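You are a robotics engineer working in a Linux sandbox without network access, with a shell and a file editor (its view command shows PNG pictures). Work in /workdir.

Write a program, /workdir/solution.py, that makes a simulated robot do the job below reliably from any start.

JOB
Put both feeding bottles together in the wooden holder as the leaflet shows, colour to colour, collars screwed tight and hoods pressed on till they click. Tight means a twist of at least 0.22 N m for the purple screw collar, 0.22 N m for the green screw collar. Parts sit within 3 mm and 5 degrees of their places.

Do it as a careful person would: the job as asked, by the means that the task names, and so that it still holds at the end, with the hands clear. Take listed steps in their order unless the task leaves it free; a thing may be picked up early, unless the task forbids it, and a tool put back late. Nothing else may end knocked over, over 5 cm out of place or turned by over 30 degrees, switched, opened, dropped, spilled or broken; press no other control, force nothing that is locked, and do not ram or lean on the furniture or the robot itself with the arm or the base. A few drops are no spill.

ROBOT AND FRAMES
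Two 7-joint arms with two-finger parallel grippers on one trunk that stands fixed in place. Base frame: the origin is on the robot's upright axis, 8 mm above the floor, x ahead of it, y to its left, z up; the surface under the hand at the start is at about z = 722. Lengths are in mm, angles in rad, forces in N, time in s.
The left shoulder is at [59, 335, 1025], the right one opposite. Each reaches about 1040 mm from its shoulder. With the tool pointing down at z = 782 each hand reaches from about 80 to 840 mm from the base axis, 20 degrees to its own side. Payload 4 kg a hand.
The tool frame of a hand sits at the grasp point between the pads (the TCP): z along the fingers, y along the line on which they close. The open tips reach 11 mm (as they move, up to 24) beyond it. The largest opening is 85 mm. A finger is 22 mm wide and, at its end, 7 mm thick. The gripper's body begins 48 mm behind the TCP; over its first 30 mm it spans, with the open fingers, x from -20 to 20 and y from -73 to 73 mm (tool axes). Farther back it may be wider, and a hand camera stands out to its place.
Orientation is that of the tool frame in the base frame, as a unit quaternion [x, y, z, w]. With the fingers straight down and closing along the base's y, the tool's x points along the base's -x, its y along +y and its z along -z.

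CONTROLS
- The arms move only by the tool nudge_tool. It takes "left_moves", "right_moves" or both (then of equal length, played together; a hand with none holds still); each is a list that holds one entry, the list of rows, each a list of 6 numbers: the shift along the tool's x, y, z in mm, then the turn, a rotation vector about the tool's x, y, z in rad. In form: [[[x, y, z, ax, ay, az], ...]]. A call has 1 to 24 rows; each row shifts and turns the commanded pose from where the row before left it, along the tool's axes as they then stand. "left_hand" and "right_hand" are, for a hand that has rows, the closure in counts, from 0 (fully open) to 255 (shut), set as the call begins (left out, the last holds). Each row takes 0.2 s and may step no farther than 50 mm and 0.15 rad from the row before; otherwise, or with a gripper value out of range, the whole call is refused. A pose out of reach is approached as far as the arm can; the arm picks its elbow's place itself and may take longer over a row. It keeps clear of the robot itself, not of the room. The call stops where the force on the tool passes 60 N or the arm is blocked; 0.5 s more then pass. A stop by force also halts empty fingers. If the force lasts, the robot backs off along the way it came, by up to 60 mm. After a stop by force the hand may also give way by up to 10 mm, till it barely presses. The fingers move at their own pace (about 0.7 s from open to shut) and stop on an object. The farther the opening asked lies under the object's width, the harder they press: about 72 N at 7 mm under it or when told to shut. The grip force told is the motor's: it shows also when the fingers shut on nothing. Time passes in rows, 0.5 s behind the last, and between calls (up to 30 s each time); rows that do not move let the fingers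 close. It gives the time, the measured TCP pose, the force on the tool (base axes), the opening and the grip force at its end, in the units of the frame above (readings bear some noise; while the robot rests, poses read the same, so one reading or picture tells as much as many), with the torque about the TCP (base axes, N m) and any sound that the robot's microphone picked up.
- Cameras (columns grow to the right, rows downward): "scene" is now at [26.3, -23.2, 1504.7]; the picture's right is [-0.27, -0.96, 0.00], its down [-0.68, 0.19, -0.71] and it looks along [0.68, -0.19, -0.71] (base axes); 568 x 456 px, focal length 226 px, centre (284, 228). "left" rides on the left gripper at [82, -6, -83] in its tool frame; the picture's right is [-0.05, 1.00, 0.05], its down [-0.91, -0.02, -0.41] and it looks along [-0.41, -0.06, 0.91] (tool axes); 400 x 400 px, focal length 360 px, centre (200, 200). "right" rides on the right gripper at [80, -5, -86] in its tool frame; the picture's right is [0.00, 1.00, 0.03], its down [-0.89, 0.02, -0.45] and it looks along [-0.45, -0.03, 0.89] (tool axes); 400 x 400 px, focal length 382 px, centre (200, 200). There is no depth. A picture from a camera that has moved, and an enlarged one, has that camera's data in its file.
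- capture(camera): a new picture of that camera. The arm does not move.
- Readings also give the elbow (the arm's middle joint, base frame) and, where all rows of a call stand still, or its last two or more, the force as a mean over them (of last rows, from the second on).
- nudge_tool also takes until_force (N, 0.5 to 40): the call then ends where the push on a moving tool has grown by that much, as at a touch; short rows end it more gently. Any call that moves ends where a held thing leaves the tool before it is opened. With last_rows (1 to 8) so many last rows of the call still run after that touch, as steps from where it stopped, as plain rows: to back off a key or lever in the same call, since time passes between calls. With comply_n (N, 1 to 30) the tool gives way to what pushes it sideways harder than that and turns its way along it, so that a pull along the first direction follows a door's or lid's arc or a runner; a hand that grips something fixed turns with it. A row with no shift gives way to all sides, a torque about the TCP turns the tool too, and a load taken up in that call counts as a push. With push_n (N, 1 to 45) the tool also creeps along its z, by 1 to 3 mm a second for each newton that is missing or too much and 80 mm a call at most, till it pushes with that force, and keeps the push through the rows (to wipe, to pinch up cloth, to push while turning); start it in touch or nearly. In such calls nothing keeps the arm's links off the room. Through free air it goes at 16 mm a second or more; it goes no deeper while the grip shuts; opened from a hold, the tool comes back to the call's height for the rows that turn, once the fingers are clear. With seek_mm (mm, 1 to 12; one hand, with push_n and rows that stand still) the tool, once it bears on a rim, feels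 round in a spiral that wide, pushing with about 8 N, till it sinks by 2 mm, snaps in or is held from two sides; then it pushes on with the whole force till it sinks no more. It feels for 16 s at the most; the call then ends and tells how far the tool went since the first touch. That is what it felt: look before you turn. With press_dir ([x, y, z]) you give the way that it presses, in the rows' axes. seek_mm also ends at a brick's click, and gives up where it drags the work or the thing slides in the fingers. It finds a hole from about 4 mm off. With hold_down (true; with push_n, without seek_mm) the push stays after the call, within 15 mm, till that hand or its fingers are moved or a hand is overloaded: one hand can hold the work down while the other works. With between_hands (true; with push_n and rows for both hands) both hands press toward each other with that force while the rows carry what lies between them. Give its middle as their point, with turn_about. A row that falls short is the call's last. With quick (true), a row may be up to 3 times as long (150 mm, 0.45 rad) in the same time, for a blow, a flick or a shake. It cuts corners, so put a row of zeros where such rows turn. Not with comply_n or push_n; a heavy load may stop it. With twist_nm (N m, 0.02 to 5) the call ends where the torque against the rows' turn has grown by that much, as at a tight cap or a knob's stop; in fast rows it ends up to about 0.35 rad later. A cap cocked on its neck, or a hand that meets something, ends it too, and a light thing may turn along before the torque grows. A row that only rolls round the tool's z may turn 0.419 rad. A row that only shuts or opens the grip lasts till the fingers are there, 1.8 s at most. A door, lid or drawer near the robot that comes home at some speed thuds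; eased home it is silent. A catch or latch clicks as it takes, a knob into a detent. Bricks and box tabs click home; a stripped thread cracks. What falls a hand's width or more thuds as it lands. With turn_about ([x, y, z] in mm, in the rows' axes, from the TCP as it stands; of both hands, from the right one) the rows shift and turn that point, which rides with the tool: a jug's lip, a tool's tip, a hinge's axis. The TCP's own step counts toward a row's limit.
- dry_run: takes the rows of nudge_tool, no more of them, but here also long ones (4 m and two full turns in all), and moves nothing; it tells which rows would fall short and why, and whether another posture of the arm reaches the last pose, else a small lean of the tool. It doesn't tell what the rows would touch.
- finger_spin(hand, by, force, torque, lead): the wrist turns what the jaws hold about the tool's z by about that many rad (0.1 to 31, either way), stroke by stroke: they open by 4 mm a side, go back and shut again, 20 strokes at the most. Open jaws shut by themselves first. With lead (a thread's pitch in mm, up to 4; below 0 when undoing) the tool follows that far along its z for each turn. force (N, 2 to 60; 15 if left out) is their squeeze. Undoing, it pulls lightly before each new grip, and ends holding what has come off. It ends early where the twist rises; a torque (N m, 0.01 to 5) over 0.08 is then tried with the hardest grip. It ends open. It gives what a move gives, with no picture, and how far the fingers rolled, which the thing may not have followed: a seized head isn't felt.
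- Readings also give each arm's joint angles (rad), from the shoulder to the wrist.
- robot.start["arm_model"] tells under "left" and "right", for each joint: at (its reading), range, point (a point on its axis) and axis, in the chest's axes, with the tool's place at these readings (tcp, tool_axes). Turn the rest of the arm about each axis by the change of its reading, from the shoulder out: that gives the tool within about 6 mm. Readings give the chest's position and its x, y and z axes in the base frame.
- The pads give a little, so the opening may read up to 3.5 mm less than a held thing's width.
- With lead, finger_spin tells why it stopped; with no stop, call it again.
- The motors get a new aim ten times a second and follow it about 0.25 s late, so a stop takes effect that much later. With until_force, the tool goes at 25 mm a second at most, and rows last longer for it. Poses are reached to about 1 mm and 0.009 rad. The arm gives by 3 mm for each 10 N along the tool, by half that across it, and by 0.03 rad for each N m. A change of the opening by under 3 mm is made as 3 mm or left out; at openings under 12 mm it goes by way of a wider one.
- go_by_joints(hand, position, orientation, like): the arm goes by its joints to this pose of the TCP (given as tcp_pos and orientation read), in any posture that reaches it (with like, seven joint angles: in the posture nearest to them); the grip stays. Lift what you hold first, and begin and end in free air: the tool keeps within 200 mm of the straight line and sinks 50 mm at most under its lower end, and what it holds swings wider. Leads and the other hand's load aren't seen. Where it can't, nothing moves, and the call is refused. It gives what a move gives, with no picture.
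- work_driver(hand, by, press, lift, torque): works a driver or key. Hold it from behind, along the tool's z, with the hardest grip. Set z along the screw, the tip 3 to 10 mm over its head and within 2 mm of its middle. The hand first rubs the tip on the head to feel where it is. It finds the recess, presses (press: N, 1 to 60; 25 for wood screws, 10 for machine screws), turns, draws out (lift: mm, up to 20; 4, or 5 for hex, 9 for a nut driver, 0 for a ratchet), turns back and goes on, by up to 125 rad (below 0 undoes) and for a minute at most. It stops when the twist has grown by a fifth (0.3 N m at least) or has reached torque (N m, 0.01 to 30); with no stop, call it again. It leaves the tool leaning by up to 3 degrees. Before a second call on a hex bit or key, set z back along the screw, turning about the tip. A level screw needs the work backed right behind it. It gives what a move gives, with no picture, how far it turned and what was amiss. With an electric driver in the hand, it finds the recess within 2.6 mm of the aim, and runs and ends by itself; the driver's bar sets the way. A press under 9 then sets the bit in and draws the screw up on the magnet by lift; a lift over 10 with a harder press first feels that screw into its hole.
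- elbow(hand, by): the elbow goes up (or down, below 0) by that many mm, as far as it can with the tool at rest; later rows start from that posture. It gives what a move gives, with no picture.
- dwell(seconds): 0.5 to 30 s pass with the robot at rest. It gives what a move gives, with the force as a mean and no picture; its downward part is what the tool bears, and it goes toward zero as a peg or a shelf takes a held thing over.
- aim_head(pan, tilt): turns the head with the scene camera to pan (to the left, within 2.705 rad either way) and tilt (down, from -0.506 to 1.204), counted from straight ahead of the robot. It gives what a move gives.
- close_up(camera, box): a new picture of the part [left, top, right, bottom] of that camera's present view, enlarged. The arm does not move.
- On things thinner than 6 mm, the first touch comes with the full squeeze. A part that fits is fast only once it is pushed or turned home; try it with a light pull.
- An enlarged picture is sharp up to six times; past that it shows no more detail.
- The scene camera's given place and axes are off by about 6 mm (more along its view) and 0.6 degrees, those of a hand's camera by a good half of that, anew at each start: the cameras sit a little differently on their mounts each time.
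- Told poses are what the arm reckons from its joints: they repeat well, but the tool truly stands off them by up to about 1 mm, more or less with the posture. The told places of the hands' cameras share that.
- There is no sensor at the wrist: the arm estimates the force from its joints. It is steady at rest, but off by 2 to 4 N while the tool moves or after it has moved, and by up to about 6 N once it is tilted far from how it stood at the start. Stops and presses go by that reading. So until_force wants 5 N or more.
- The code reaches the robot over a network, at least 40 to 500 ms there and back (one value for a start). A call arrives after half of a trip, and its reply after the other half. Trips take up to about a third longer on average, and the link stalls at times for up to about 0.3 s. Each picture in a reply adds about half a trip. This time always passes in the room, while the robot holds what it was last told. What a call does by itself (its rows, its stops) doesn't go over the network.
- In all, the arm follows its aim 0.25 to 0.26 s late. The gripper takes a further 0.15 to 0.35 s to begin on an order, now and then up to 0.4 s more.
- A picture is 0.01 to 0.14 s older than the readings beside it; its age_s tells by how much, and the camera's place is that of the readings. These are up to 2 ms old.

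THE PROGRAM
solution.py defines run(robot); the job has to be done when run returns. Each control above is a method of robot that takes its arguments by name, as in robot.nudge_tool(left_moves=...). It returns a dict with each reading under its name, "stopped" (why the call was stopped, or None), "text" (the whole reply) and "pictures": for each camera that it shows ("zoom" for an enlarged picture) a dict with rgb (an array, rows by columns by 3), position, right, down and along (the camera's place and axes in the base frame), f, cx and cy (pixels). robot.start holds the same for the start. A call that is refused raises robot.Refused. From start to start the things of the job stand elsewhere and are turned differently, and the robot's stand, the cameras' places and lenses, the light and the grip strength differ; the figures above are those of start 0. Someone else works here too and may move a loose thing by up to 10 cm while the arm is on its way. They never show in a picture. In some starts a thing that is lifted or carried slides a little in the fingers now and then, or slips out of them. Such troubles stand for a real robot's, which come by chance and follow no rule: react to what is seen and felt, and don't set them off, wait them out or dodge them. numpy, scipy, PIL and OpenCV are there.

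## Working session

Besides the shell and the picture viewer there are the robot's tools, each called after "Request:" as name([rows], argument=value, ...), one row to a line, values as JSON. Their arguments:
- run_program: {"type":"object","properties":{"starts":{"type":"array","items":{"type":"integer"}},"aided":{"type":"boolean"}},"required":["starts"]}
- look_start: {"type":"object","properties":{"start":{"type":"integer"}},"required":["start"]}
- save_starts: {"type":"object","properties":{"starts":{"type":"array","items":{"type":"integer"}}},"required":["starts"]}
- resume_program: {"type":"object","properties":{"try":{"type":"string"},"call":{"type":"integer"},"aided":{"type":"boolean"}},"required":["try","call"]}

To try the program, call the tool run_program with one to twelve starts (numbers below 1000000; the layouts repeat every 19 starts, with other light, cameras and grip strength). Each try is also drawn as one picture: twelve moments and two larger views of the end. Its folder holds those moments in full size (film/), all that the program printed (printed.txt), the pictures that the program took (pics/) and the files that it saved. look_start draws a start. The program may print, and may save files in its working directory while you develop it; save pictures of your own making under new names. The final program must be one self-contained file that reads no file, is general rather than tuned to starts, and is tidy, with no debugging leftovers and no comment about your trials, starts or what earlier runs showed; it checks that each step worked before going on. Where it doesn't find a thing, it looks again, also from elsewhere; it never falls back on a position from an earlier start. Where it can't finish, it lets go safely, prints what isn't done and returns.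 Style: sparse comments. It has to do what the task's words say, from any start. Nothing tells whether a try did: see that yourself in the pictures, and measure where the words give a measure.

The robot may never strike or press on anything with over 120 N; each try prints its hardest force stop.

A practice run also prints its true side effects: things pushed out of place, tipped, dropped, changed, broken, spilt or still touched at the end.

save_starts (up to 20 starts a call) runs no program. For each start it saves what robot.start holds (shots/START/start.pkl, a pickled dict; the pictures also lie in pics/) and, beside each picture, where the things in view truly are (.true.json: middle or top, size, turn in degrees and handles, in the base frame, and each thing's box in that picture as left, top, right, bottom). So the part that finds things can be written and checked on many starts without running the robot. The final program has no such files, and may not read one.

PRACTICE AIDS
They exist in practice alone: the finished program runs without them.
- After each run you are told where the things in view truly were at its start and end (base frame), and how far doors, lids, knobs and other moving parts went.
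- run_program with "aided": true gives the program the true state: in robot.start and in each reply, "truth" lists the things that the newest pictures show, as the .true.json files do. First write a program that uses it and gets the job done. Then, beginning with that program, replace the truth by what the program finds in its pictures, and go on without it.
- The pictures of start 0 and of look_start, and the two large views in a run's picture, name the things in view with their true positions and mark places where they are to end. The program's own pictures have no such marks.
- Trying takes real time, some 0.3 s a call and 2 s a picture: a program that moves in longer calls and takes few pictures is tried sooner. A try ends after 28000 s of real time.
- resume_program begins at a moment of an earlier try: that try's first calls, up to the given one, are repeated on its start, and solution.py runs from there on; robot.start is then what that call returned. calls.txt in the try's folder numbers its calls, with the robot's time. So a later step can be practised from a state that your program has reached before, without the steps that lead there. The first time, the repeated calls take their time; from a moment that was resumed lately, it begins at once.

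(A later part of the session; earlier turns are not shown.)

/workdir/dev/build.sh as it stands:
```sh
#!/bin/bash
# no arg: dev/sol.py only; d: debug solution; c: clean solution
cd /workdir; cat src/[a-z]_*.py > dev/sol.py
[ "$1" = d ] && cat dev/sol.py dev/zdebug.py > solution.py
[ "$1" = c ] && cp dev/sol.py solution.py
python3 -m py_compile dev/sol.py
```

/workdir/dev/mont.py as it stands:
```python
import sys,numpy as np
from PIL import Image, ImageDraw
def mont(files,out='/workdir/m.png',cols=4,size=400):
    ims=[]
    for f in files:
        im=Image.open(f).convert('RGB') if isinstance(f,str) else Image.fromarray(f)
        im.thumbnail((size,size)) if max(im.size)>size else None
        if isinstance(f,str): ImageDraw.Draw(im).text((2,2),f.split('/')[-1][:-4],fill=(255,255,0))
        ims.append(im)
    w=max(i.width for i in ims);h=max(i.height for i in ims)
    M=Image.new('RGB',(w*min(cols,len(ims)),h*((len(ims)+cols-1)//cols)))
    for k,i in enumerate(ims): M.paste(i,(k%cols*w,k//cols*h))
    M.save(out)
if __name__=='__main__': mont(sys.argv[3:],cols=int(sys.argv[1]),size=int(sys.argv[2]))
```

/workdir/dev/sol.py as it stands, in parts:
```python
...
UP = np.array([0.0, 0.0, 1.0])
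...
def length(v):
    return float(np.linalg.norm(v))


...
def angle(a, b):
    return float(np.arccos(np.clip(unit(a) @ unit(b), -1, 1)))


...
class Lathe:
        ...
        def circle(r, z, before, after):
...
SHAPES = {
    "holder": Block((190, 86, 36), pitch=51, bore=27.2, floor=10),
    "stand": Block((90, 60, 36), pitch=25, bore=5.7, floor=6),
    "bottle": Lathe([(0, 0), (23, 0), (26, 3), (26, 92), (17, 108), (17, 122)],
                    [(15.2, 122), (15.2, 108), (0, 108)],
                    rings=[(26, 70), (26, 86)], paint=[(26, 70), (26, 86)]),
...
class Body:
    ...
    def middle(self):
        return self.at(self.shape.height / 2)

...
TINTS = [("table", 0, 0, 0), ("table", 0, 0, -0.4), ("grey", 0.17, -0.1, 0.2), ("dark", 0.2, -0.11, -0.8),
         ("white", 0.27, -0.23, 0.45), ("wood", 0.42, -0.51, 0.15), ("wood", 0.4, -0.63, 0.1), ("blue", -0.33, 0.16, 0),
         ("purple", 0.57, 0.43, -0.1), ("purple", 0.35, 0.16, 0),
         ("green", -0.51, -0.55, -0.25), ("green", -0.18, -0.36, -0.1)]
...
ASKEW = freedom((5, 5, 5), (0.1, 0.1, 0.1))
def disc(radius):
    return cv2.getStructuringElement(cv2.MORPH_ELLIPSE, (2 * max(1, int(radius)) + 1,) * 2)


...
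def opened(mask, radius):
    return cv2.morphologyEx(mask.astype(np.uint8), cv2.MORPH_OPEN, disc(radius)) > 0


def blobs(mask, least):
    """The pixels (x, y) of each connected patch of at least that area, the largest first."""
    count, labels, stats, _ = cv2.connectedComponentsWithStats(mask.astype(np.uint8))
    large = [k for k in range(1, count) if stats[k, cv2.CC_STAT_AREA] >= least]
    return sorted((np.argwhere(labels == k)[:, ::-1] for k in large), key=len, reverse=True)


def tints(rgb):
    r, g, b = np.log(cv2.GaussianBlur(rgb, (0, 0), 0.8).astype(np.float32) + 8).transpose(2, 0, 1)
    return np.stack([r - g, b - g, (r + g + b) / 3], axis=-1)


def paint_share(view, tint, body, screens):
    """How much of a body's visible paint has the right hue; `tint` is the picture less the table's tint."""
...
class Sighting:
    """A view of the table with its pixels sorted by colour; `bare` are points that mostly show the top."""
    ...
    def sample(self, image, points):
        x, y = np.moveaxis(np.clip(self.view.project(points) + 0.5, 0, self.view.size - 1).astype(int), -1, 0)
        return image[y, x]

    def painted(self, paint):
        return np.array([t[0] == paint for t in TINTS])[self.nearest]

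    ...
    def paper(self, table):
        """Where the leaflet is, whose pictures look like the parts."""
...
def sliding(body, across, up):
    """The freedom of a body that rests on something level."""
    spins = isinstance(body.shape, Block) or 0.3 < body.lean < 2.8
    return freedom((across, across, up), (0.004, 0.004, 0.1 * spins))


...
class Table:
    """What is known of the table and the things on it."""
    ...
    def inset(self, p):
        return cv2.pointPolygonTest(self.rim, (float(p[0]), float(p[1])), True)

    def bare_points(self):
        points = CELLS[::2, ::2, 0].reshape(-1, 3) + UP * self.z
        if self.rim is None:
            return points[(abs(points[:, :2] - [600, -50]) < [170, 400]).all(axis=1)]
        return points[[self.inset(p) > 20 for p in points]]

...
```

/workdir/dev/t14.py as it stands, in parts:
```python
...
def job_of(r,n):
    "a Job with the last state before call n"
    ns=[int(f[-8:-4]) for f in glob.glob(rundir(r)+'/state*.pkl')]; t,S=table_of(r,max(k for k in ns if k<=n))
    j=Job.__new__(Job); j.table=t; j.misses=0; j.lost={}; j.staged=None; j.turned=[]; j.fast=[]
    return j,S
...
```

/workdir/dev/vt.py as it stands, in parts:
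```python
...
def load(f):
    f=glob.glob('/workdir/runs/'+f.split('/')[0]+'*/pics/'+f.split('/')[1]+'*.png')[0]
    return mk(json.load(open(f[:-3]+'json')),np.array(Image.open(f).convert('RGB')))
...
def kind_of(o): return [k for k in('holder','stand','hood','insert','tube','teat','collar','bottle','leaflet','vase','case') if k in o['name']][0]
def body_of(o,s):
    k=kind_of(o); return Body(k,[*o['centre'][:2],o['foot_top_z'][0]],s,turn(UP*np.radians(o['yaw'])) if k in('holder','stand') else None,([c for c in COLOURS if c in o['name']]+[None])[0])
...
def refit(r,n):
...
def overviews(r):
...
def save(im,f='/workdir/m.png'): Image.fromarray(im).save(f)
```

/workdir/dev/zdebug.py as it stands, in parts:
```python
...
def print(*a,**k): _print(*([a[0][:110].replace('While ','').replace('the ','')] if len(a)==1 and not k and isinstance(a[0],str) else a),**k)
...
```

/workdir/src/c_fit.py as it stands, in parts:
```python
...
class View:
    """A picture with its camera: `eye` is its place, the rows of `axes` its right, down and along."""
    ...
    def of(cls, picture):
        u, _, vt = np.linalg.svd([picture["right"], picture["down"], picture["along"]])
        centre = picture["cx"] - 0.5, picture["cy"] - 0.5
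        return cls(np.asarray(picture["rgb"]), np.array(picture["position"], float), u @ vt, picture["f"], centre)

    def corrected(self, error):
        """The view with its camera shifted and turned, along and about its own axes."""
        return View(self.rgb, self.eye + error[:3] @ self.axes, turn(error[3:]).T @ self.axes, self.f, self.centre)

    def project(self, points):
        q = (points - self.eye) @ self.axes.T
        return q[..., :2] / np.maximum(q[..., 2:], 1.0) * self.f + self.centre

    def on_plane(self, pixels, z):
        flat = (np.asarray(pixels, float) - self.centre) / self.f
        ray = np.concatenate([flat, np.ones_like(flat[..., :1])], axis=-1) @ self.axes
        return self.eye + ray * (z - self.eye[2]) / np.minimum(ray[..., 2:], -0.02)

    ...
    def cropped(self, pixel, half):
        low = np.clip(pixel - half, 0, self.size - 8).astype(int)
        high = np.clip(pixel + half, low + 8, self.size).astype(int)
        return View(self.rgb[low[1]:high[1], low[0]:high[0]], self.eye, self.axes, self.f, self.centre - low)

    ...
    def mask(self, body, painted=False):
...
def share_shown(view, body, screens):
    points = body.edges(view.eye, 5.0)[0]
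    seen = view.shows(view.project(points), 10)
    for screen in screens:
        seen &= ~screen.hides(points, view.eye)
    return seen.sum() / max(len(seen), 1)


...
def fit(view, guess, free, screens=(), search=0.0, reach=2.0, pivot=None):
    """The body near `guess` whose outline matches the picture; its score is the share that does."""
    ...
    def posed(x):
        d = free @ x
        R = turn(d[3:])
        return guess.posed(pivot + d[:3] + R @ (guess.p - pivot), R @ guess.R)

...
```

```bash
cd /workdir/dev; ./build.sh; cat > t20.py <<'E'
from vt import *
O=overviews('033_start7')
print(len(O))
ims=[]
for v in O[:3]:
    c=v.cropped(v.project(np.array([850,160,770.])),np.array([130,130]))
    ims.append(cv2.resize(c.rgb,(400,400)))
top=np.hstack(ims)
b=[np.array(Image.open('/workdir/runs/033_start7/'+f).convert('RGB')) for f in('f0062_bottle.png','f0067_bottle.png','f0035_bottle.png')]
save(np.vstack([top,np.hstack(b)]))
E
python3 t20.py; grep -a "^31 .*read_overview\|^77 .*read_overview" ../runs/033_start7/log.txt | sed 's/  */ /g' | tr ' ' '\n' | tr '\n' ' '
```

```text
49
31 read_overview -> holder/[709. -29.5 729.7]^0.00:0.00 stand/[699.3 189.5 729.4]^0.00:0.86 teat/[ 481.9 -205.5 729.7]^0.00:0.73 teat/[ 538.1 -272.5 729.7]^0.00:0.72 hood/purple[622.9 65. 729.7]^0.00:0.74 collar/purple[ 791.6 -218.3 729.7]^0.00:0.78 bottle/purple[ 620.4 -274.7 729.7]^0.00:0.75 hood/green[ 485.7 -521.3 729.7]^0.00:0.56 collar/green[529.6 161.4 729.7]^0.00:0.72 bottle/green[875. 155. 729.7]^0.00:0.80 insert/[ 525.5 -404.2 729.7]^0.00:0.76 insert/[ 652.6 -528.6 729.7]^0.00:0.81 tube/[702.4 215.8 735.9]^0.00:0.69 tube/[698.2 163.7 735.9]^0.00:0.67 77 read_overview -> holder/[709.5 -28.8 729.7]^0.00:0.00 stand/[699.3 189.5 729.4]^0.00:0.86 teat/[ 481.9 -205.5 729.7]^0.00:0.74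 teat/[ 538.2 -272.6 729.7]^0.00:0.72 hood/purple[622.9 65.3 729.7]^0.00:0.73 collar/purple[ 791.6 -218.2 729.7]^0.00:0.79 hood/green[ 486.1 -521.9 729.6]^0.00:0.60 collar/green[529.5 161.3 729.7]^0.00:0.73 insert/[ 525.5 -404.2 729.7]^0.00:0.77 insert/[ 652.6 -528.7 729.7]^0.00:0.83 bottle/green[871.1 162.8 756.8]^1.57:0.68 tube/[702.4 215.8 735.9]^0.00:0.69 tube/[698.1 163.7 735.9]^0.00:0.67 
```

View /workdir/m.png

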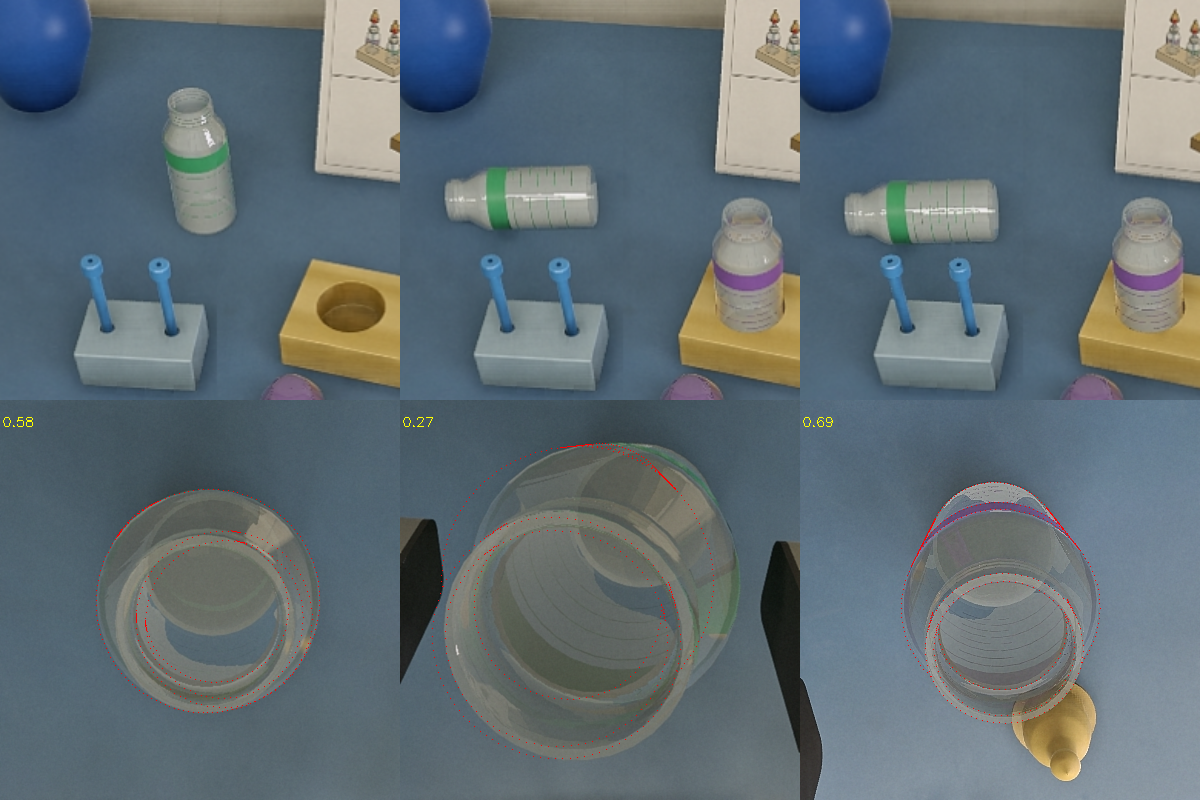

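```bash
cd /workdir/dev; cat t14.py | head -40; cat ../src/b_shapes.py | sed -n 1,250p
```

```text
from vt import *
import types,time,sys,os
def job_of(r,n):
    "a Job with the last state before call n"
    ns=[int(f[-8:-4]) for f in glob.glob(rundir(r)+'/state*.pkl')]; t,S=table_of(r,max(k for k in ns if k<=n))
    j=Job.__new__(Job); j.table=t; j.misses=0; j.lost={}; j.staged=None; j.turned=[]; j.fast=[]
    return j,S
def fake(v,sc,tint): return types.SimpleNamespace(look=lambda *a:v,screens=lambda *a:[s for s in sc if isinstance(s,Fingers)],p=0,R=0,table_tint=tint)
if __name__=='__main__':
    ims=[]
    for n in (209,219,254):
        v,g,b,sc=refit('028_start2',n); j,S=job_of('028_start2',n); j.table.loose=[g]; t0=time.time()
        s=j.examine(fake(v,sc,S['tint'][1]),g,22); print(n,s.score,s.p,s.lean,time.time()-t0)

# ---------------------------------------------------------------- shapes

class Lathe:
    """A solid of revolution. Its (r, z) profile runs up the outside and down the inside."""

    def __init__(self, outer, inner=(), rings=(), paint=None):
        self.profile = np.array(list(outer) + list(inner), float)
        self.outer = np.array(outer, float)
        self.rings = rings
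        self.radius, self.height = self.outer.max(axis=0)
        self.paint = np.array(paint or [*self.profile, outer[0]], float)
        self.solid = np.zeros((int(self.height * 8) + 3, int(self.radius * 8) + 3), np.uint8)
        cv2.fillPoly(self.solid, [np.round(self.profile * 8).astype(np.int32)], 1)
        self.solid = cv2.erode(self.solid, np.ones((3, 3), np.uint8)).astype(bool)
        self.solid[0] = False

    def hides(self, points, eye):
        """Which of the points (own frame) the solid hides from the eye."""
        way = unit(eye - points)
        middle = np.sum((UP * self.height / 2 - points) * way, axis=1)
        span = np.hypot(self.radius, self.height / 2)
        first, last = np.maximum(middle - span, 0.4), np.maximum(middle + span, 0.5)
        steps = first[:, None] + (last - first)[:, None] * np.linspace(0, 1, 70) ** 1.5
        q = points[:, None] + way[:, None] * steps[..., None]
        r = np.minimum(np.hypot(q[..., 0], q[..., 1]) * 8 + 0.5, self.solid.shape[1] - 1).astype(int)
        z = np.clip(q[..., 2] * 8 + 0.5, 0, self.solid.shape[0] - 1).astype(int)
        return self.solid[z, r].any(axis=1)

    def edges(self, eye, gap):
        """Points and tangents of the outlines and creases that the eye (own frame) sees."""
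        rho, azimuth = max(np.hypot(eye[0], eye[1]), 1e-3), heading(eye)
        corners = self.profile
        sides = np.roll(corners, -1, axis=0) - corners
        normals = unit(sides[:, ::-1] * [1, -1])
        found = []

        def circle(r, z, before, after):
            a = np.linspace(0, 2 * np.pi, max(8, int(2 * np.pi * r / gap)), endpoint=False)
            sight = np.stack([rho * np.cos(a) - r, np.full_like(a, eye[2] - z)], axis=1)
            f0, f1 = sight @ before > 0, sight @ after > 0
            sharp = before @ after < 0.75 or before is after
            a = a[(f0 != f1) | (f0 & f1 & sharp)] + azimuth
            zero = np.zeros_like(a)
            found.append(np.stack([r * np.cos(a), r * np.sin(a), z + zero, -np.sin(a), np.cos(a), zero], axis=1))

        for i, ((r, z), side, normal) in enumerate(zip(corners, sides, normals)):
            if r > 0.5:
                circle(r, z, normals[i - 1], normal)
            if abs(normal[0]) < 1e-3 or max(r, r + side[0]) < 0.5:
                continue
            c = (r * normal[0] - normal[1] * (eye[2] - z)) / (normal[0] * rho)
            if abs(c) < 1:
                n = max(1, int(round(length(side) / gap)))
                rz = corners[i] + side * ((np.arange(n) + 0.5) / n)[:, None]
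                for a in (azimuth + np.arccos(c), azimuth - np.arccos(c)):
                    lift = np.array([level(a), UP])
                    found.append(np.hstack([rz @ lift, np.tile(unit(side) @ lift, (n, 1))]))
        wall = np.array([1.0, 0.0])
        for r, z in self.rings:
            circle(r, z, wall, wall)
        found = np.vstack(found)
        found = found[~self.hides(found[:, :3], eye)]
        return found[:, :3], found[:, 3:]

    def patches(self, painted=False):
        """Quadrilaterals that cover the surface, or its coloured part."""
        rz = self.paint if painted else np.vstack([self.profile, self.profile[0]])
        a = np.linspace(0, 2 * np.pi, 17)
        grid = np.stack([np.outer(rz[:, 0], np.cos(a)), np.outer(rz[:, 0], np.sin(a)),
                         np.outer(rz[:, 1], np.ones_like(a))], axis=-1)
        return np.stack([grid[:-1, :-1], grid[1:, :-1], grid[1:, 1:], grid[:-1, 1:]], axis=2).reshape(-1, 4, 3)

    def distance(self, q):
        """A rough distance of points (own frame) from the solid."""
        z = np.clip(q[..., 2], 0, self.height)
        widest = np.maximum.accumulate(self.outer[::-1, 0])[::-1]
        out = np.hypot(q[..., 0], q[..., 1]) - np.interp(z - 4, self.outer[:, 1], widest)
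        over = np.maximum(q[..., 2] - self.height, -q[..., 2])
        return np.hypot(np.maximum(out, 0), np.maximum(over, 0)) + np.minimum(np.maximum(out, over), 0)


class Block:
    """A block with two round holes in its top, on its x axis."""

    def __init__(self, size, pitch, bore, floor):
        self.half = np.array(size[:2]) / 2
        self.height, self.pitch, self.bore, self.floor = size[2], pitch, bore, floor
        self.radius = length(self.half)
        self.top = np.array([[*(self.half * k), self.height] for k in ((1, 1), (-1, 1), (-1, -1), (1, -1))])

    def hides(self, points, eye):
        way = eye - points
        on_top = points + way * ((self.height - points[:, 2]) / way[:, 2])[:, None]
        q = points[:, None] + (on_top - points)[:, None] * np.linspace(0.1, 1, 8)[:, None]
        return (points[:, 2] < self.height - 0.1) & (abs(q[..., :2]) < self.half).all(axis=2).any(axis=1)

    def edges(self, eye, gap):
        points, tangents = [], []
        for a, b in zip(self.top, np.roll(self.top, -1, axis=0)):
            f = np.linspace(0.05, 0.95, int(length(b - a) / gap / 2))[:, None]
            points.append(a + (b - a) * f)
            tangents.append(unit(b - a) + 0 * f)
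        a = np.linspace(0, 2 * np.pi, int(2 * np.pi * self.bore / gap), endpoint=False)
        for x in (-self.pitch, self.pitch):
            points.append(np.stack([x + self.bore * np.cos(a), self.bore * np.sin(a), self.height + 0 * a], axis=1))
            tangents.append(np.stack([-np.sin(a), np.cos(a), 0 * a], axis=1))
        return np.vstack(points), np.vstack(tangents)

    def patches(self, painted=False):
        top, foot = self.top, self.top * [1, 1, 0]
        return np.array([top[::-1]] + [[top[i - 1], top[i], foot[i], foot[i - 1]] for i in range(4)])

    def distance(self, q):
        return box_distance(q, np.array([*-self.half, 0]), np.array([*self.half, self.height]))


def box_distance(q, low, high):
    d = np.maximum(low - q, q - high)
    return np.linalg.norm(np.maximum(d, 0), axis=-1) + np.minimum(d.max(axis=-1), 0)


SHAPES = {
    "holder": Block((190, 86, 36), pitch=51, bore=27.2, floor=10),
    "stand": Block((90, 60, 36), pitch=25, bore=5.7, floor=6),
    "bottle": Lathe([(0, 0), (23, 0), (26, 3), (26, 92), (17, 108), (17, 122)],
                    [(15.2, 122), (15.2, 108), (0, 108)],
                    rings=[(26, 70), (26, 86)], paint=[(26, 70), (26, 86)]),
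    "insert": Lathe([(4.6, 0), (13.5, 0), (14.5, 1), (14.5, 8), (17.8, 8), (17.8, 10), (11.2, 10), (11.2, 19),
                     (10, 20)], [(6.2, 20), (4.6, 18.4)]),
    "tube": Lathe([(2, 0), (3.2, 0), (4.2, 2), (4.2, 90), (7.5, 90), (7.5, 99), (6.5, 100)], [(2, 100)]),
    "teat": Lathe([(12, 0), (17.8, 0), (17.8, 2.2), (13.9, 2.2), (13.8, 16), (11.3, 24), (5.5, 31), (4.3, 37),
                   (5.5, 40.5), (4, 44), (0, 46)], [(0, 30), (10, 22)]),
    "collar": Lathe([(19.5, 0), (23.6, 0), (23.6, 12), (21.2, 12), (21.2, 18), (20.2, 19)],
                    [(14.2, 19), (14.2, 16.5), (19.5, 16.5)]),
    "hood": Lathe([(22, 0), (24, 0), (24, 37), (14, 52), (10, 53.6), (0, 54)], [(0, 52), (22, 36)],
                  rings=[(24, 4)]),
}


class Body:
    """A shape at a place: `p` is the middle of its foot, the columns of `R` are its axes."""

    def __init__(self, kind, p, scale, R=None, colour=None, squash=1.0):
        self.kind, self.colour, self.scale, self.squash = kind, colour, scale, squash
        self.shape = SHAPES[kind]
        self.p = np.array(p, float)
        self.R = np.eye(3) if R is None else R
        self.stretch = scale * np.array([1, squash, 1])
        self.score = 0.0

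    @property
    def sort(self):
        return self.kind, self.colour

    @property
    def axis(self):
        return self.R[:, 2]

    @property
    def lean(self):
        return angle(self.axis, UP)

    @property
    def middle(self):
        return self.at(self.shape.height / 2)

    @property
    def top(self):
        return self.at(self.shape.height)

    @property
    def span(self):
        """The radius of a ball round the middle that holds the body."""
        return self.scale * np.hypot(self.shape.radius, self.shape.height / 2)

    @property
    def surface(self):
        return self.world(self.shape.patches()).reshape(-1, 3)

    @property
    def bottom(self):
        r, z = self.shape.profile.T * self.scale
        return self.p[2] + (z * self.axis[2] - r * length(self.axis[:2])).min()

    def at(self, height):
        return self.p + self.axis * height * self.scale

    def local(self, points):
        return (points - self.p) @ self.R / self.stretch

    def world(self, points):
        return (points * self.stretch) @ self.R.T + self.p

    def posed(self, p, R=None):
        return Body(self.kind, p, self.scale, self.R if R is None else R, self.colour, self.squash)

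    def turned(self, R, pivot):
        return self.posed(pivot + R @ (self.p - pivot), R @ self.R)

    def resting(self, z):
        """This body, raised or lowered till it touches the level z."""
        return self.posed(self.p + UP * (z - self.bottom))

    def carried(self, p, R):
        """This body, given in a frame at (p, R), in the base frame."""
        return self.posed(p + R @ self.p, R @ self.R)

    def seen_from(self, p, R):
        return self.posed(R.T @ (self.p - p), R.T @ self.R)

    def hides(self, points, eye):
        way = unit(eye - points)
        near = np.linalg.norm(np.cross(self.middle - points, way), axis=1) < self.span
        near[near] = self.shape.hides(self.local(points[near]), self.local(eye))
        return near

    def distance(self, points):
        return self.shape.distance(self.local(points)) * self.scale

    def edges(self, eye, gap):
        points, tangents = self.shape.edges(self.local(eye), gap)
        return self.world(points), unit(tangents * self.stretch) @ self.R.T

    def hole(self, sign):
        """The middle of the floor of one of a block's holes."""
        return self.world(np.array([sign * self.shape.pitch, 0, self.shape.floor]))


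class Fingers:
    """The finger pads and their links, as far as they show in a hand camera."""

    def __init__(self, p, R, opening):
        self.p, self.R, self.half, self.tip = p, R, opening / 2, tip_reach(opening)

    def hides(self, points, eye):
        q, e = (points - self.p) @ self.R, (eye - self.p) @ self.R
        hidden = np.zeros(len(q), bool)
        boxes = [([-12, self.half - 0.8, -60], [12, self.half + 9, self.tip + 1]),
                 ([-9, self.half + 7, -60], [9, self.half + 17, self.tip - 5]),
                 ([-20, self.half - 3, -90], [20, self.half + 34, self.tip - 37])]
        for (low, high), side in itertools.product(boxes, (1, -1)):
            a = q * [1, side, 1]
            way = e * [1, side, 1] - a + 1e-9
            t0, t1 = (low - a) / way, (high - a) / way
            hidden |= np.maximum(np.minimum(t0, t1).max(axis=1), 0) < np.maximum(t0, t1).min(axis=1)
        return hidden
```

```bash
cd /workdir/dev; cat > t21.py <<'E'
from t14 import *
v,g,b,sc=refit('033_start7',62); j,S=job_of('033_start7',62)
tint=tints(v.rgb)-S['tint'][0]
for s in (22,0):
    u=fit(v,g,sliding(g,4,.7),sc,s); print(u.score,u.p,paint_share(v,tint,u,sc),share_shown(v,u,sc))
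print(b.p,b.lean,paint_share(v,tint,b,sc),fit(v,b,ASKEW,sc).score)
print('view angle',angle(v.eye-g.middle,UP), length(v.eye-g.middle))
E
python3 t21.py; cd ..; for r in 028_start* 032_start* 033_start*; do :; done; for d in runs/02[6-9]_start* runs/03*_start*; do awk -v d=$d '/ pick /{p=1;k=$5} p&&/ fit /{print d,k,$1,$3,$4,$6,$8; p=0}' $d/log.txt 2>/dev/null; done | sed 's/runs.//; s/\[.* \([0-9]* [a-z]* 0\)/ \1/' | awk '{print $1,$3,$4,$5,$6,$7}' | tr '\n' ';' | cut -c1-5000
```

```text
0.47316528615782244 [874.5  154.18 729.89] 1.0 1.0
0.4903221276972379 [874.42 154.29 729.42] 1.0 1.0
[874.27 165.46 731.03] 0.12258829430673673 1.0 0.5921449180958672
view angle 0.12146292662270675 215.33323903509546
026_start2 31 bottle 0.70 0.70 2);026_start2 57 bottle 0.70 0.70 2);026_start2 82 insert 0.69 0.69 3);026_start2 107 insert 0.65 0.65 3);026_start2 125 insert 0.46 0.30 40);026_start2 128 insert 0.19 0.19 1);026_start2 140 insert 0.44 0.33 40);026_start2 159 insert 0.20 0.20 1);026_start2 168 insert 0.46 0.31 40);026_start2 171 insert 0.25 0.25 1);026_start2 180 insert 0.45 0.30 40);026_start2 196 insert 0.22 0.22 1);026_start2 205 insert 0.46 0.33 40);026_start2 208 insert 0.21 0.21 1);026_start3 32 bottle 0.67 0.67 2);026_start3 56 bottle 0.68 0.68 2);026_start3 78 insert 0.69 0.69 3);026_start3 105 insert 0.76 0.76 3);026_start3 139 tube 0.88 0.88 2);026_start3 178 tube 0.82 0.82 2);026_start3 208 teat 0.60 0.60 2);026_start3 231 teat 0.50 0.37 40);026_start3 234 teat 0.27 0.27 1);026_start3 246 teat 0.50 0.38 13);026_start3 249 teat 0.30 0.30 1);026_start3 261 teat 0.50 0.38 40);026_start3 266 teat 0.81 0.81 2);026_start3 298 teat 0.58 0.58 2);026_start3 324 collar 0.63 0.63 3);026_start3 434 collar 0.65 0.65 3);026_start3 771 hood 0.12 0.12 27);026_start3 783 hood 0.28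 0.24 40);026_start3 788 collar 0.55 0.55 1);026_start3 861 bottle 0.65 0.65 26);026_start3 912 bottle 0.45 0.45 26);026_start3 929 bottle 0.30 0.08 40);026_start3 932 bottle 0.42 0.33 26);026_start3 944 bottle 0.30 0.08 40);026_start3 947 bottle 0.42 0.30 26);026_start3 959 bottle 0.29 0.09 40);026_start3 962 bottle 0.42 0.32 26);026_start3 974 bottle 0.29 0.09 40);026_start3 977 bottle 0.42 0.30 26);026_start3 989 bottle 0.29 0.08 40);026_start3 992 bottle 0.43 0.30 26);026_start4 35 bottle 0.60 0.59 2);026_start4 61 bottle 0.70 0.69 2);026_start4 85 insert 0.82 0.82 3);026_start4 110 insert 0.79 0.79 3);026_start4 134 tube 0.93 0.93 2);026_start4 163 tube 0.76 0.76 2);026_start4 191 teat 0.87 0.87 2);026_start4 229 teat 0.82 0.82 1);026_start4 263 teat 0.77 0.77 2);026_start4 292 collar 0.67 0.67 3);026_start4 552 collar 0.62 0.62 1);026_start4 624 teat 0.08 0.08 1);026_start4 636 teat 0.52 0.06 40);026_start4 639 teat 0.43 0.43 1);026_start4 657 teat 0.52 0.06 40);026_start4 674 teat 0.42 0.42 1);026_start4 692 teat 0.51 0.05 40);026_start4 695 teat 0.40 0.40 1);026_start4 713 teat 0.52 0.06 40);026_start5 33 bottle 0.66 0.66 2);026_start5 61 bottle 0.65 0.65 2);026_start5 85 insert 0.77 0.77 3);026_start5 109 insert 0.73 0.73 3);026_start5 133 tube 0.80 0.80 2);026_start5 159 tube 0.81 0.81 2);026_start5 189 teat 0.73 0.73 2);026_start5 211 teat 0.50 0.40 40);026_start5 215 teat 0.74 0.74 2);026_start5 236 teat 0.54 0.38 40);026_start5 239 teat 0.33 0.33 1);026_start5 251 teat 0.54 0.40 13);026_start5 254 teat 0.19 0.19 1);026_start5 266 teat 0.56 0.39 13);026_start5 272 teat 0.75 0.75 2);026_start5 295 teat 0.55 0.41 13);026_start5 298 teat 0.21 0.21 1);026_start5 310 teat 0.54 0.39 13);026_start5 313 teat 0.20 0.20 1);026_start5 325 teat 0.50 0.40 13);026_start5 331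 teat 0.74 0.74 2);026_start5 352 teat 0.54 0.39 13);026_start5 355 teat 0.19 0.19 1);028_start2 32 bottle 0.69 0.69 2);028_start2 55 bottle 0.70 0.70 2);028_start2 77 insert 0.70 0.70 3);028_start2 102 insert 0.66 0.66 3);028_start2 124 insert 0.70 0.70 3);028_start2 146 tube 0.60 0.60 2);028_start2 186 tube 0.51 0.51 26);028_start2 209 tube 0.31 0.22 26);028_start2 219 tube 0.36 0.36 26);028_start2 251 tube 0.43 0.40 7);028_start2 254 tube 0.26 0.21 26);028_start2 264 tube 0.82 0.82 26);028_start2 291 tube 0.62 0.62 2);028_start2 327 teat 0.73 0.72 2);028_start2 366 teat 0.70 0.70 2);028_start2 402 collar 0.68 0.68 3);028_start2 484 collar 0.66 0.66 3);028_start2 504 collar 0.64 0.64 3);028_start2 531 collar 0.57 0.57 3);028_start2 621 hood 0.65 0.64 3);028_start2 645 hood 0.50 0.50 27);028_start2 673 hood 0.57 0.57 3);028_start3 32 bottle 0.66 0.66 2);028_start3 55 bottle 0.66 0.66 2);028_start3 79 insert 0.70 0.70 3);028_start3 107 insert 0.78 0.78 3);028_start3 134 tube 0.82 0.82 2);028_start3 162 tube 0.87 0.87 2);028_start3 192 teat 0.79 0.79 2);028_start3 217 teat 0.59 0.59 2);028_start3 238 teat 0.57 0.57 2);028_start4 35 bottle 0.61 0.60 2);028_start4 59 bottle 0.70 0.70 2);028_start4 82 insert 0.81 0.81 3);028_start4 106 insert 0.78 0.78 3);028_start4 133 tube 0.89 0.89 2);028_start4 160 tube 0.80 0.80 2);028_start4 188 teat 0.86 0.86 2);028_start4 227 teat 0.74 0.74 2);028_start4 262 collar 0.67 0.67 3);028_start5 33 bottle 0.61 0.61 2);028_start5 60 bottle 0.66 0.66 2);028_start5 83 insert 0.79 0.79 3);028_start5 107 insert 0.73 0.73 3);028_start5 129 tube 0.81 0.80 2);028_start5 156 tube 0.81 0.81 2);028_start5 183 teat 0.75 0.75 2);030_start5 33 bottle 0.64 0.64 2);030_start5 59 bottle 0.66 0.66 2);030_start5 82 insert 0.77 0.77 3);030_start5 114 insert 0.76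 0.76 107);030_start5 139 insert 0.72 0.70 107);030_start5 162 insert 0.85 0.20 107);030_start5 166 insert 0.75 0.75 3);030_start5 189 insert 0.74 0.74 3);030_start5 219 insert 0.75 0.62 3);030_start5 232 insert 0.73 0.62 3);030_start5 258 insert 0.75 0.62 3);030_start5 284 insert 0.77 0.62 3);030_start
```

```bash
cd /workdir; W=150 dev/lg 033_start1 0 9999 "INJECT|TROUBLE|hunt|pick|drag|SEEK| fit |put_on" | sed -n 22,60p; echo; W=150 dev/lg 033_start6 0 9999 "INJECT|TROUBLE|hunt|pick|drag|SEEK|fit teat|grip ->" | grep -n "" | grep -A200 "INJECT.*teat" | head -40
```

```text
76 t=179 pick right bottle/purple[848.4 -487.2 724.4]^0.00 6.02 0.45
81 fit bottle 0.69 p [845.8 -484.33 724.8 ] moved [-2.59 2.82 0.4 ] lean 0.002 ERR (([-0.18, 0.57, 0.56]), 0)
84 fit bottle 0.53 p [845.56 -484.23 724.55] moved [-0.24 0.1 -0.25] lean 0.003 ERR (([-0.33, 0.64, 0.31]), 0)
87 t=199 put_on right purple
91 fit holder 0.78 p [652.29 -223.43 724. ] moved [0.01 -0.32 -0.39] lean 0.000 ERR (([0.29, -0.44, 0.05]), 0)
92 fit bottle 0.57 p [631.4 -118.86 812.92] moved [0.31 -0.29 -2.85] lean 0.009 ERR (([-0.12, -0.03, -3.32]), 0)
99 SEEK ["right joints allow a turn about the tool's z of: [2.967, -4.887]", 'the right tool went since the first touch: [-0.3, 0.1, -19.9]', 'stopped
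103 fit bottle 0.71 p [641.79 -175.94 731.91] moved [-0.17 0.32 -1.96] lean 0.004 ERR (([-0.01, -0.07, -2.33]), 0)
103 t=225 pick right insert/[541.5 -390.7 724.4]^0.00 0.00 0
108 fit insert 0.73 p [541.28 -390.6 724.12] moved [-0.26 0.15 -0.28] lean 0.000 ERR (([-0.72, 0.4 , -0.41]), 0)
113 fit insert 0.90 p [540.84 -390.73 723.79] moved [-0.44 -0.13 -0.34] lean 0.000 ERR (([-1.16, 0.27, -0.74]), 0)
118 t=249 put_on right green
120 fit bottle 0.54 p [661.21 -270.08 734.52] moved [-1.42 0.53 0.66] lean 0.002 ERR (([-0.67, -0.05, 0.28]), 0)
121 fit insert 0.88 p [602.97 -270.21 871.11] moved [0.13 -0.11 0.12] lean 0.001 ERR (([-1.04, -0.2 , -0.42]), 0)
127 fit insert 0.77 p [661.52 -269.65 841.54] moved [0.3 0.43 -0.28] lean 0.001 ERR (([-0.48, 0.37, 0.01]), 0)
127 t=259 pick right insert/[539.7 9. 724.4]^0.00 0.52 0
131 fit insert 0.77 p [538.57 8.49 724.07] moved [-1.12 -0.5 -0.33] lean 0.000 ERR (([-0.43, -0.51, -0.46]), 0)
136 fit insert 0.89 p [538.45 8.25 723.63] moved [-0.12 -0.24 -0.44] lean 0.000 ERR (([-0.55, -0.74, -0.9 ]), 0)
141 t=279 put_on right purple
143 INJECT drop insert/[648. -155. 906.3]^0.15
144 TROUBLE in put_on injected drop
156 fit bottle 0.71 p [641.83 -177.22 732.22] moved [0.04 -1.28 -1.64] lean 0.005 ERR (([-0.14, -0.9 , -2.01]), 0)
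156 t=299 drag insert/[1071.8 -128.3 724.4]^0.00
156 TROUBLE in dragging the insert is out of reach
166 t=313 drag insert/[1029.3 -164.3 736.4]^1.13
166 TROUBLE in dragging the insert is out of reach
175 t=323 drag insert/[1027.1 -279.5 724.4]^0.00
175 TROUBLE in dragging the insert is out of reach
184 t=335 drag insert/[1047.5 -162.9 724.4]^0.00
184 TROUBLE in dragging the insert is out of reach
193 t=347 drag insert/[1071.1 -128.2 724.4]^0.00
193 TROUBLE in dragging the insert is out of reach
202 t=359 drag insert/[1048.7 -163.4 724.4]^0.00
202 TROUBLE in dragging the insert is out of reach
211 t=370 drag insert/[1068.4 -133.5 724.4]^0.00
211 TROUBLE in dragging the insert is out of reach
220 t=382 drag insert/[1049.1 -163.3 724.4]^0.00
220 TROUBLE in dragging the insert is out of reach
229 t=393 drag insert/[1048.2 -163.2 724.4]^0.00

42:426 INJECT drop teat/[603.8 -90.9 906.4]^0.28
43:427 TROUBLE in put_on injected drop
44:440 t=934 pick right teat/[561.5 -172.1 739.2]^1.88 -3.14 -2.10
45:443 fit teat 0.59 p [560.69 -169.56 738.73] moved [-0.85 2.5 -0.49] lean 1.861 ERR (([-0.05, 0.12, -1.07]), 107)
46:448 fit teat 0.57 p [560.12 -169.51 738.88] moved [-0.55 -0.12 0.38] lean 1.874 ERR (([0.58, 0.15, -1.21]), 107)
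47:452 TROUBLE in pick the fingers missed the teat
48:463 t=974 pick right teat/[561.8 -172.2 739.2]^1.88 -3.14 -2.10
49:466 fit teat 0.59 p [561.38 -169.8 737.83] moved [-0.45 2.36 -1.39] lean 1.847 ERR (([-0.66, 0.95, -0.65]), 106)
50:469 fit teat 0.54 p [560.96 -169.87 737.96] moved [-0.44 0.12 -0.16] lean 1.873 ERR (([0.16, 0.78, -1.12]), 106)
51:473 TROUBLE in pick the fingers missed the teat
52:484 t=1016 pick right teat/[561.9 -172.2 739.2]^1.88 -3.14 -2.10
53:487 fit teat 0.58 p [561.47 -169.48 737.46] moved [-0.39 2.71 -1.76] lean 1.853 ERR (([-0.53, 1.24, -1.14]), 106)
54:492 fit teat 0.55 p [560.97 -169.65 737.86] moved [-0.55 0.22 -0.18] lean 1.873 ERR (([0.12, 1. , -1.21]), 106)
55:497 TROUBLE in pick the fingers missed the teat
56:508 t=1060 drag teat/[561.9 -172.1 739.2]^1.88
57:508 dragging -> (right [564.6 -149.6 760.4] R [50. 0. 0.])
58:510 grip -> right asked 0.0 got 0.0 F 59
59:514 t=1093 pick right teat/[719.1 -240.3 720.7]^0.00 0.26 0
60:517 fit teat 0.66 p [718.11 -237.27 720.09] moved [-0.95 3.08 -0.58] lean 0.001 ERR (([0.13, 0.74, -1.16]), 0)
61:522 fit teat 0.78 p [717.93 -237.31 719.25] moved [-0.17 -0.05 -0.84] lean 0.002 ERR (([-0.03, 0.69, -2.01]), 0)
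62:524 grip -> right asked 21.5 got 21.2 F 2
63:528 fit teat 0.68 p [655.11 -50.51 937.01] moved [-0.17 0.34 0.16] lean 0.012 ERR (([-0.6 , 0.52, -1.25]), 0)
64:536 fit teat 0.70 p [655.38 -50. 858.78] moved [0.09 -0.2 -0.2 ] lean 0.011 ERR (([-0.42, 1.15, -1.48]), 0)
65:538 fit teat 0.69 p [655.3 -49.99 858.53] moved [-0.08 0.01 -0.45] lean 0.001 ERR (([-0.69, 1.03, -1.72]), 0)
66:539 grip -> right asked 0.0 got 0.0 F 66
67:547 fit teat 0.69 p [655.1 -50.28 859. ] moved [-0.2 -0.29 0.02] lean 0.012 ERR (([-0.67, 0.88, -0.26]), 0)
68:555 t=1157 pick right teat/[578.6 -171.6 739.2]^1.88 3.14 -2.10
69:558 fit teat 0.60 p [578.84 -168.47 738.01] moved [0.21 3.12 -1.23] lean 1.841 ERR (([-0.8 , 0.12, -0.32]), 106)
70:563 fit teat 0.60 p [578.69 -168.53 737.72] moved [-0.15 -0.06 -0.3 ] lean 1.840 ERR (([-0.14, 0.18, -0.6 ]), 106)
71:567 grip -> right asked 29.8 got 30.0 F 1
72:568 TROUBLE in pick the fingers missed the teat
73:579 t=1201 pick right teat/[578.7 -171.6 739.2]^1.88 3.14 -2.10
74:582 fit teat 0.59 p [578.95 -168.45 737.88] moved [0.23 3.11 -1.36] lean 1.841 ERR (([-0.68, 0.14, -0.47]), 106)
75:587 fit teat 0.55 p [578.46 -168.15 737.84] moved [-0.53 0.5 -0.38] lean 1.874 ERR (([-0.04, 0.37, -1.25]), 106)
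76:592 TROUBLE in pick the fingers missed the teat
77:603 t=1246 pick right teat/[792.1 -58.4 720.6]^0.00 0.26 0.30
78:606 fit teat 0.01 p [757.53 -20.28 739.53] moved [-34.53 38.1 18.89] lean 1.847 ERR (([114.19, 11.71, -149.95]), 0)
79:606 TROUBLE in pick the teat is not where it was seen
80:617 t=1273 pick right teat/[578.7 -171.6 739.2]^1.88 3.14 -2.10
81:620 fit teat 0.59 p [578.73 -168.28 737.99] moved [0.08 3.27 -1.25] lean 1.840 ERR (([-0.91, 0.32, -0.32]), 106)
```

```bash
cd /workdir/dev; cat > t20.py <<'E'
from t14 import *
O=overviews('033_start1'); j,S=job_of('033_start1',156); t=j.table
v=O[-3].corrected(S['head']); s=Sighting(v,t.bare_points())
im=v.rgb.copy(); pm=s.paper(t)
cv2.drawContours(im,cv2.findContours(pm.astype(np.uint8),0,2)[0],-1,(255,0,0))
cv2.polylines(im,[np.int32(v.project(np.c_[t.rim,np.full(len(t.rim),t.z)]))],True,(255,255,0))
for p in([1071.8,-128.3,724],[1029,-164,736],[1027,-279,724],[1048,-163,724],[764,-33,735]): cv2.circle(im,np.int32(v.project(np.array(p,float))).tolist(),14,(0,255,0))
save(im[:,250:1250])
E
python3 t20.py
```

```text
(no output)
```

View /workdir/m.png

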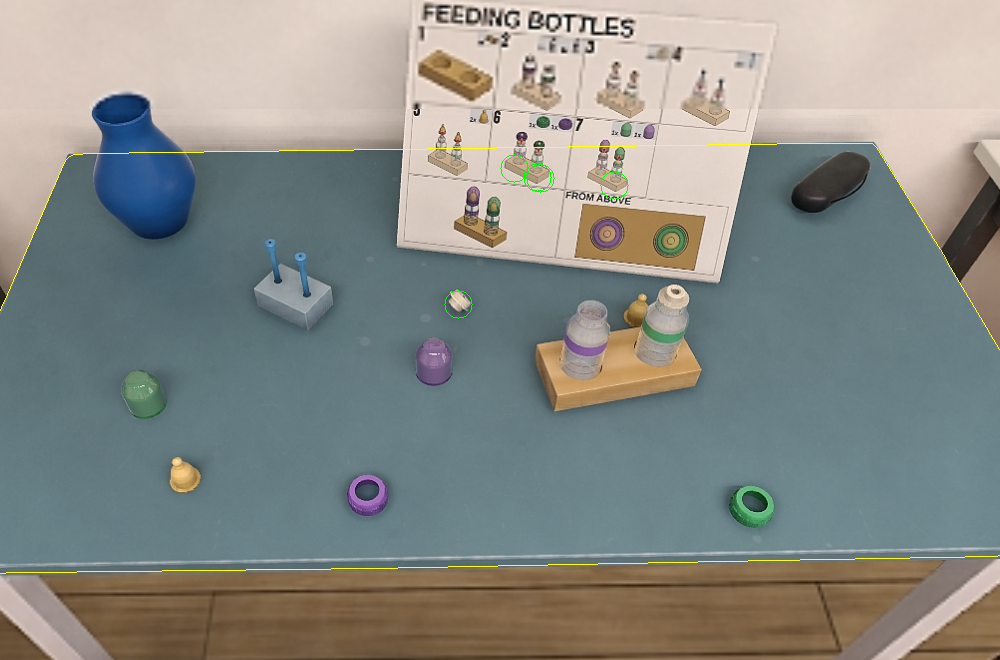

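```bash
cd /workdir/dev; cat >> t20.py <<'E'
for p in([1071.8,-128.3,724],[930,-200,724],[920,-30,724],[764,-33,735],[600,100,724],[1300,300,724]):
    P=np.array(p,float); print(p,s.sample(s.tint,P),TINTS[s.sample(s.nearest,P)][0])
m=opened(s.painted('white'),2/s.grain); print(s.grain,[len(b)*s.grain**2 for b in blobs(m,500)])
for blob in blobs(m, 4000 / s.grain ** 2):
    inside = [p for p in blob[::len(blob) // 1500 + 1] if t.inset(v.on_plane(p, t.z)) > 40]; print(len(inside))
print(pm.sum())
E
python3 t20.py; cat t9.py; ls ../shots | tr '\n' ' '
```

```text
[1071.8, -128.3, 724] [ 0.32 -0.22  0.22] white
[930, -200, 724] [ 0.25 -0.09  0.54] grey
[920, -30, 724] [ 0.25 -0.09  0.54] grey
[764, -33, 735] [ 0.27 -0.15  0.45] white
[600, 100, 724] [0.01 0.01 0.02] table
[1300, 300, 724] [ 0.25 -0.08  0.55] grey
1.329870995687034 [np.float64(106949.93930740263), np.float64(16645.657214976494), np.float64(15388.213283840892), np.float64(7081.301688139171), np.float64(2681.132207597149), np.float64(2475.9796112374725), np.float64(2141.722363720414), np.float64(2116.962567608039), np.float64(1572.247053135795), np.float64(1457.2908568997696), np.float64(1349.4088881244227), np.float64(1289.2779547086554), np.float64(1250.3697036749236), np.float64(1209.6928957760224), np.float64(1066.4397896972828), np.float64(953.252150326427), np.float64(951.4835934612573), np.float64(912.5753424275256), np.float64(891.3526600454901)]
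0
0
0
0
0
from vt import *
import time
ims=[]
for n in range(19,27):
    D=data(n); T=D['scene']['truth']; s=T[0]['size'][0]/190; v=mosaic(D); tz=T[0]['foot_top_z'][0]
    v=v.cropped(v.project(np.array([720,-60,730.])),np.array([720,330]))
    t=Table(); t.scale=s; t0=time.time(); t.take_in(v); dt=time.time()-t0
    TB=[body_of(o,s) for o in T if kind_of(o) in SHAPES]; E=[]
    for b in t.bodies():
        c=[x.p-b.p for x in TB if x.sort==b.sort]
        if c: E.append(min(c,key=length)[:2])
    E=np.array(E); print(n,'%.1fs'%dt,'missing',t.missing(t.bodies()),'mean',E.mean(0),'max',abs(E-E.mean(0)).max(0),' '.join('%s%.2f%s'%(b.kind[:2],b.score,'!'*(b.lean>.3)) for b in t.bodies()))
    im=draw(v,t.bodies()); P=CELLS[t.clutter<0]+UP*t.z; P=P[P[:,2]<t.z+5]
    for u in v.project(P).astype(int): cv2.circle(im,tuple(map(int,u)),1,(255,255,0))
    cv2.polylines(im,[v.project(np.c_[t.rim,np.full(len(t.rim),t.z)]).astype(np.int32)],True,(0,255,0)); ims.append(im)
mont(ims,cols=3,size=640)
0 1 2 3 4 5 6 7 
```

Request:
save_starts(starts=[38,39,40,41,42,43,44,45,57,58,59,60,61,62,63,64,76,77,78,79])

```text
shots/38: start.pkl, pics/000_scene.true.json, pics/000_right.true.json, pics/000_left.true.json
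shots/39: start.pkl, pics/000_scene.true.json, pics/000_right.true.json, pics/000_left.true.json
shots/40: start.pkl, pics/000_scene.true.json, pics/000_right.true.json, pics/000_left.true.json
shots/41: start.pkl, pics/000_scene.true.json, pics/000_right.true.json, pics/000_left.true.json
shots/42: start.pkl, pics/000_scene.true.json, pics/000_right.true.json, pics/000_left.true.json
shots/43: start.pkl, pics/000_scene.true.json, pics/000_right.true.json, pics/000_left.true.json
shots/44: start.pkl, pics/000_scene.true.json, pics/000_right.true.json, pics/000_left.true.json
shots/45: start.pkl, pics/000_scene.true.json, pics/000_right.true.json, pics/000_left.true.json
shots/57: start.pkl, pics/000_scene.true.json, pics/000_right.true.json, pics/000_left.true.json
shots/58: start.pkl, pics/000_scene.true.json, pics/000_right.true.json, pics/000_left.true.json
shots/59: start.pkl, pics/000_scene.true.json, pics/000_right.true.json, pics/000_left.true.json
shots/60: start.pkl, pics/000_scene.true.json, pics/000_right.true.json, pics/000_left.true.json
shots/61: start.pkl, pics/000_scene.true.json, pics/000_right.true.json, pics/000_left.true.json
shots/62: start.pkl, pics/000_scene.true.json, pics/000_right.true.json, pics/000_left.true.json
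shots/63: start.pkl, pics/000_scene.true.json, pics/000_right.true.json, pics/000_left.true.json
shots/64: start.pkl, pics/000_scene.true.json, pics/000_right.true.json, pics/000_left.true.json
shots/76: start.pkl, pics/000_scene.true.json, pics/000_right.true.json, pics/000_left.true.json
shots/77: start.pkl, pics/000_scene.true.json, pics/000_right.true.json, pics/000_left.true.json
shots/78: start.pkl, pics/000_scene.true.json, pics/000_right.true.json, pics/000_left.true.json
shots/79: start.pkl, pics/000_scene.true.json, pics/000_right.true.json, pics/000_left.true.json
```

```bash
cd /workdir/dev; cat > t22.py <<'E'
from vt import *
import os
from collections import defaultdict
A=defaultdict(list); ims=[]
for n in sorted(map(int,os.listdir('/workdir/shots'))):
    st=pickle.load(open('/workdir/shots/%d/start.pkl'%n,'rb')); v=View.of(st['pictures']['scene'])
    T=json.load(open('/workdir/shots/%d/pics/000_scene.true.json'%n)); T=T if isinstance(T,list) else T['things']
    H=[o for o in T if 'holder' in o['name']]
    if not H: continue
    s=H[0]['size'][0]/190; t=Table(); t.z=H[0]['foot_top_z'][0]
    S=Sighting(v,t.bare_points())
    A['tableabs'].append(np.median(S.sample(tints(v.rgb),t.bare_points()),axis=0))
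    ims.append(v.rgb[90:330,60:480])
    for o in T:
        k=kind_of(o); l,u,r,d=map(int,o['box'] if 'box' in o else o['pixels'])
        if k=='leaflet':
            px=S.tint[u:d,l:r].reshape(-1,3); px=px[px[:,2]>np.percentile(px[:,2],50)]; A[k].append(np.median(px,axis=0))
        elif k in SHAPES and k!='tube':
            b=body_of(o,s); b=b.posed(b.p+v.on_plane([(l+r)/2-.5,(u+d)/2-.5],b.middle[2])-b.middle); m=v.mask(b,True)
            m=cv2.erode(m.astype(np.uint8),disc(1))>0 if k!='bottle' else m
            if m.sum(): A[k+(b.colour or '')].append(np.median(S.tint[m],axis=0))
for k,a in A.items():
    a=np.array(a); print('%14s'%k,len(a),np.percentile(a,50,axis=0),np.percentile(a,10,axis=0),np.percentile(a,90,axis=0))
print(np.array(A['leaflet']).T); print(np.array(A['holder']).T)
save(np.vstack([np.hstack([cv2.resize(i,(280,160)) for i in ims[k:k+5]]) for k in range(0,25,5)]))
E
python3 -c "
import json;T=json.load(open('/workdir/shots/38/pics/000_scene.true.json'));print(str(T)[:500])"; python3 t22.py
```

```text
{'time_s': 0.0, 'things': [{'name': 'bottle holder', 'centre': [661.0, -291.0, 740.0], 'size': [183.0, 83.0, 35.0], 'yaw': -108.0, 'tilt': 0, 'foot_top_z': [722.0, 757.0], 'box': [274, 195, 313, 212]}, {'name': 'purple feeding bottle', 'centre': [708.0, -120.0, 781.0], 'size': [50.0, 50.0, 117.0], 'yaw': -160.0, 'tilt': 0, 'foot_top_z': [722.0, 840.0], 'box': [249, 188, 262, 212]}, {'name': 'vent tube', 'centre': [711.0, 200.0, 776.0], 'size': [14.0, 14.0, 96.0], 'yaw': -41.0, 'tilt': 0, 'foot_tTraceback (most recent call last):
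  File "/workdir/dev/t22.py", line 15, in <module>
    k=kind_of(o); l,u,r,d=map(int,o['box'] if 'box' in o else o['pixels'])
                                                              ~^^^^^^^^^^
KeyError: 'pixels'
```

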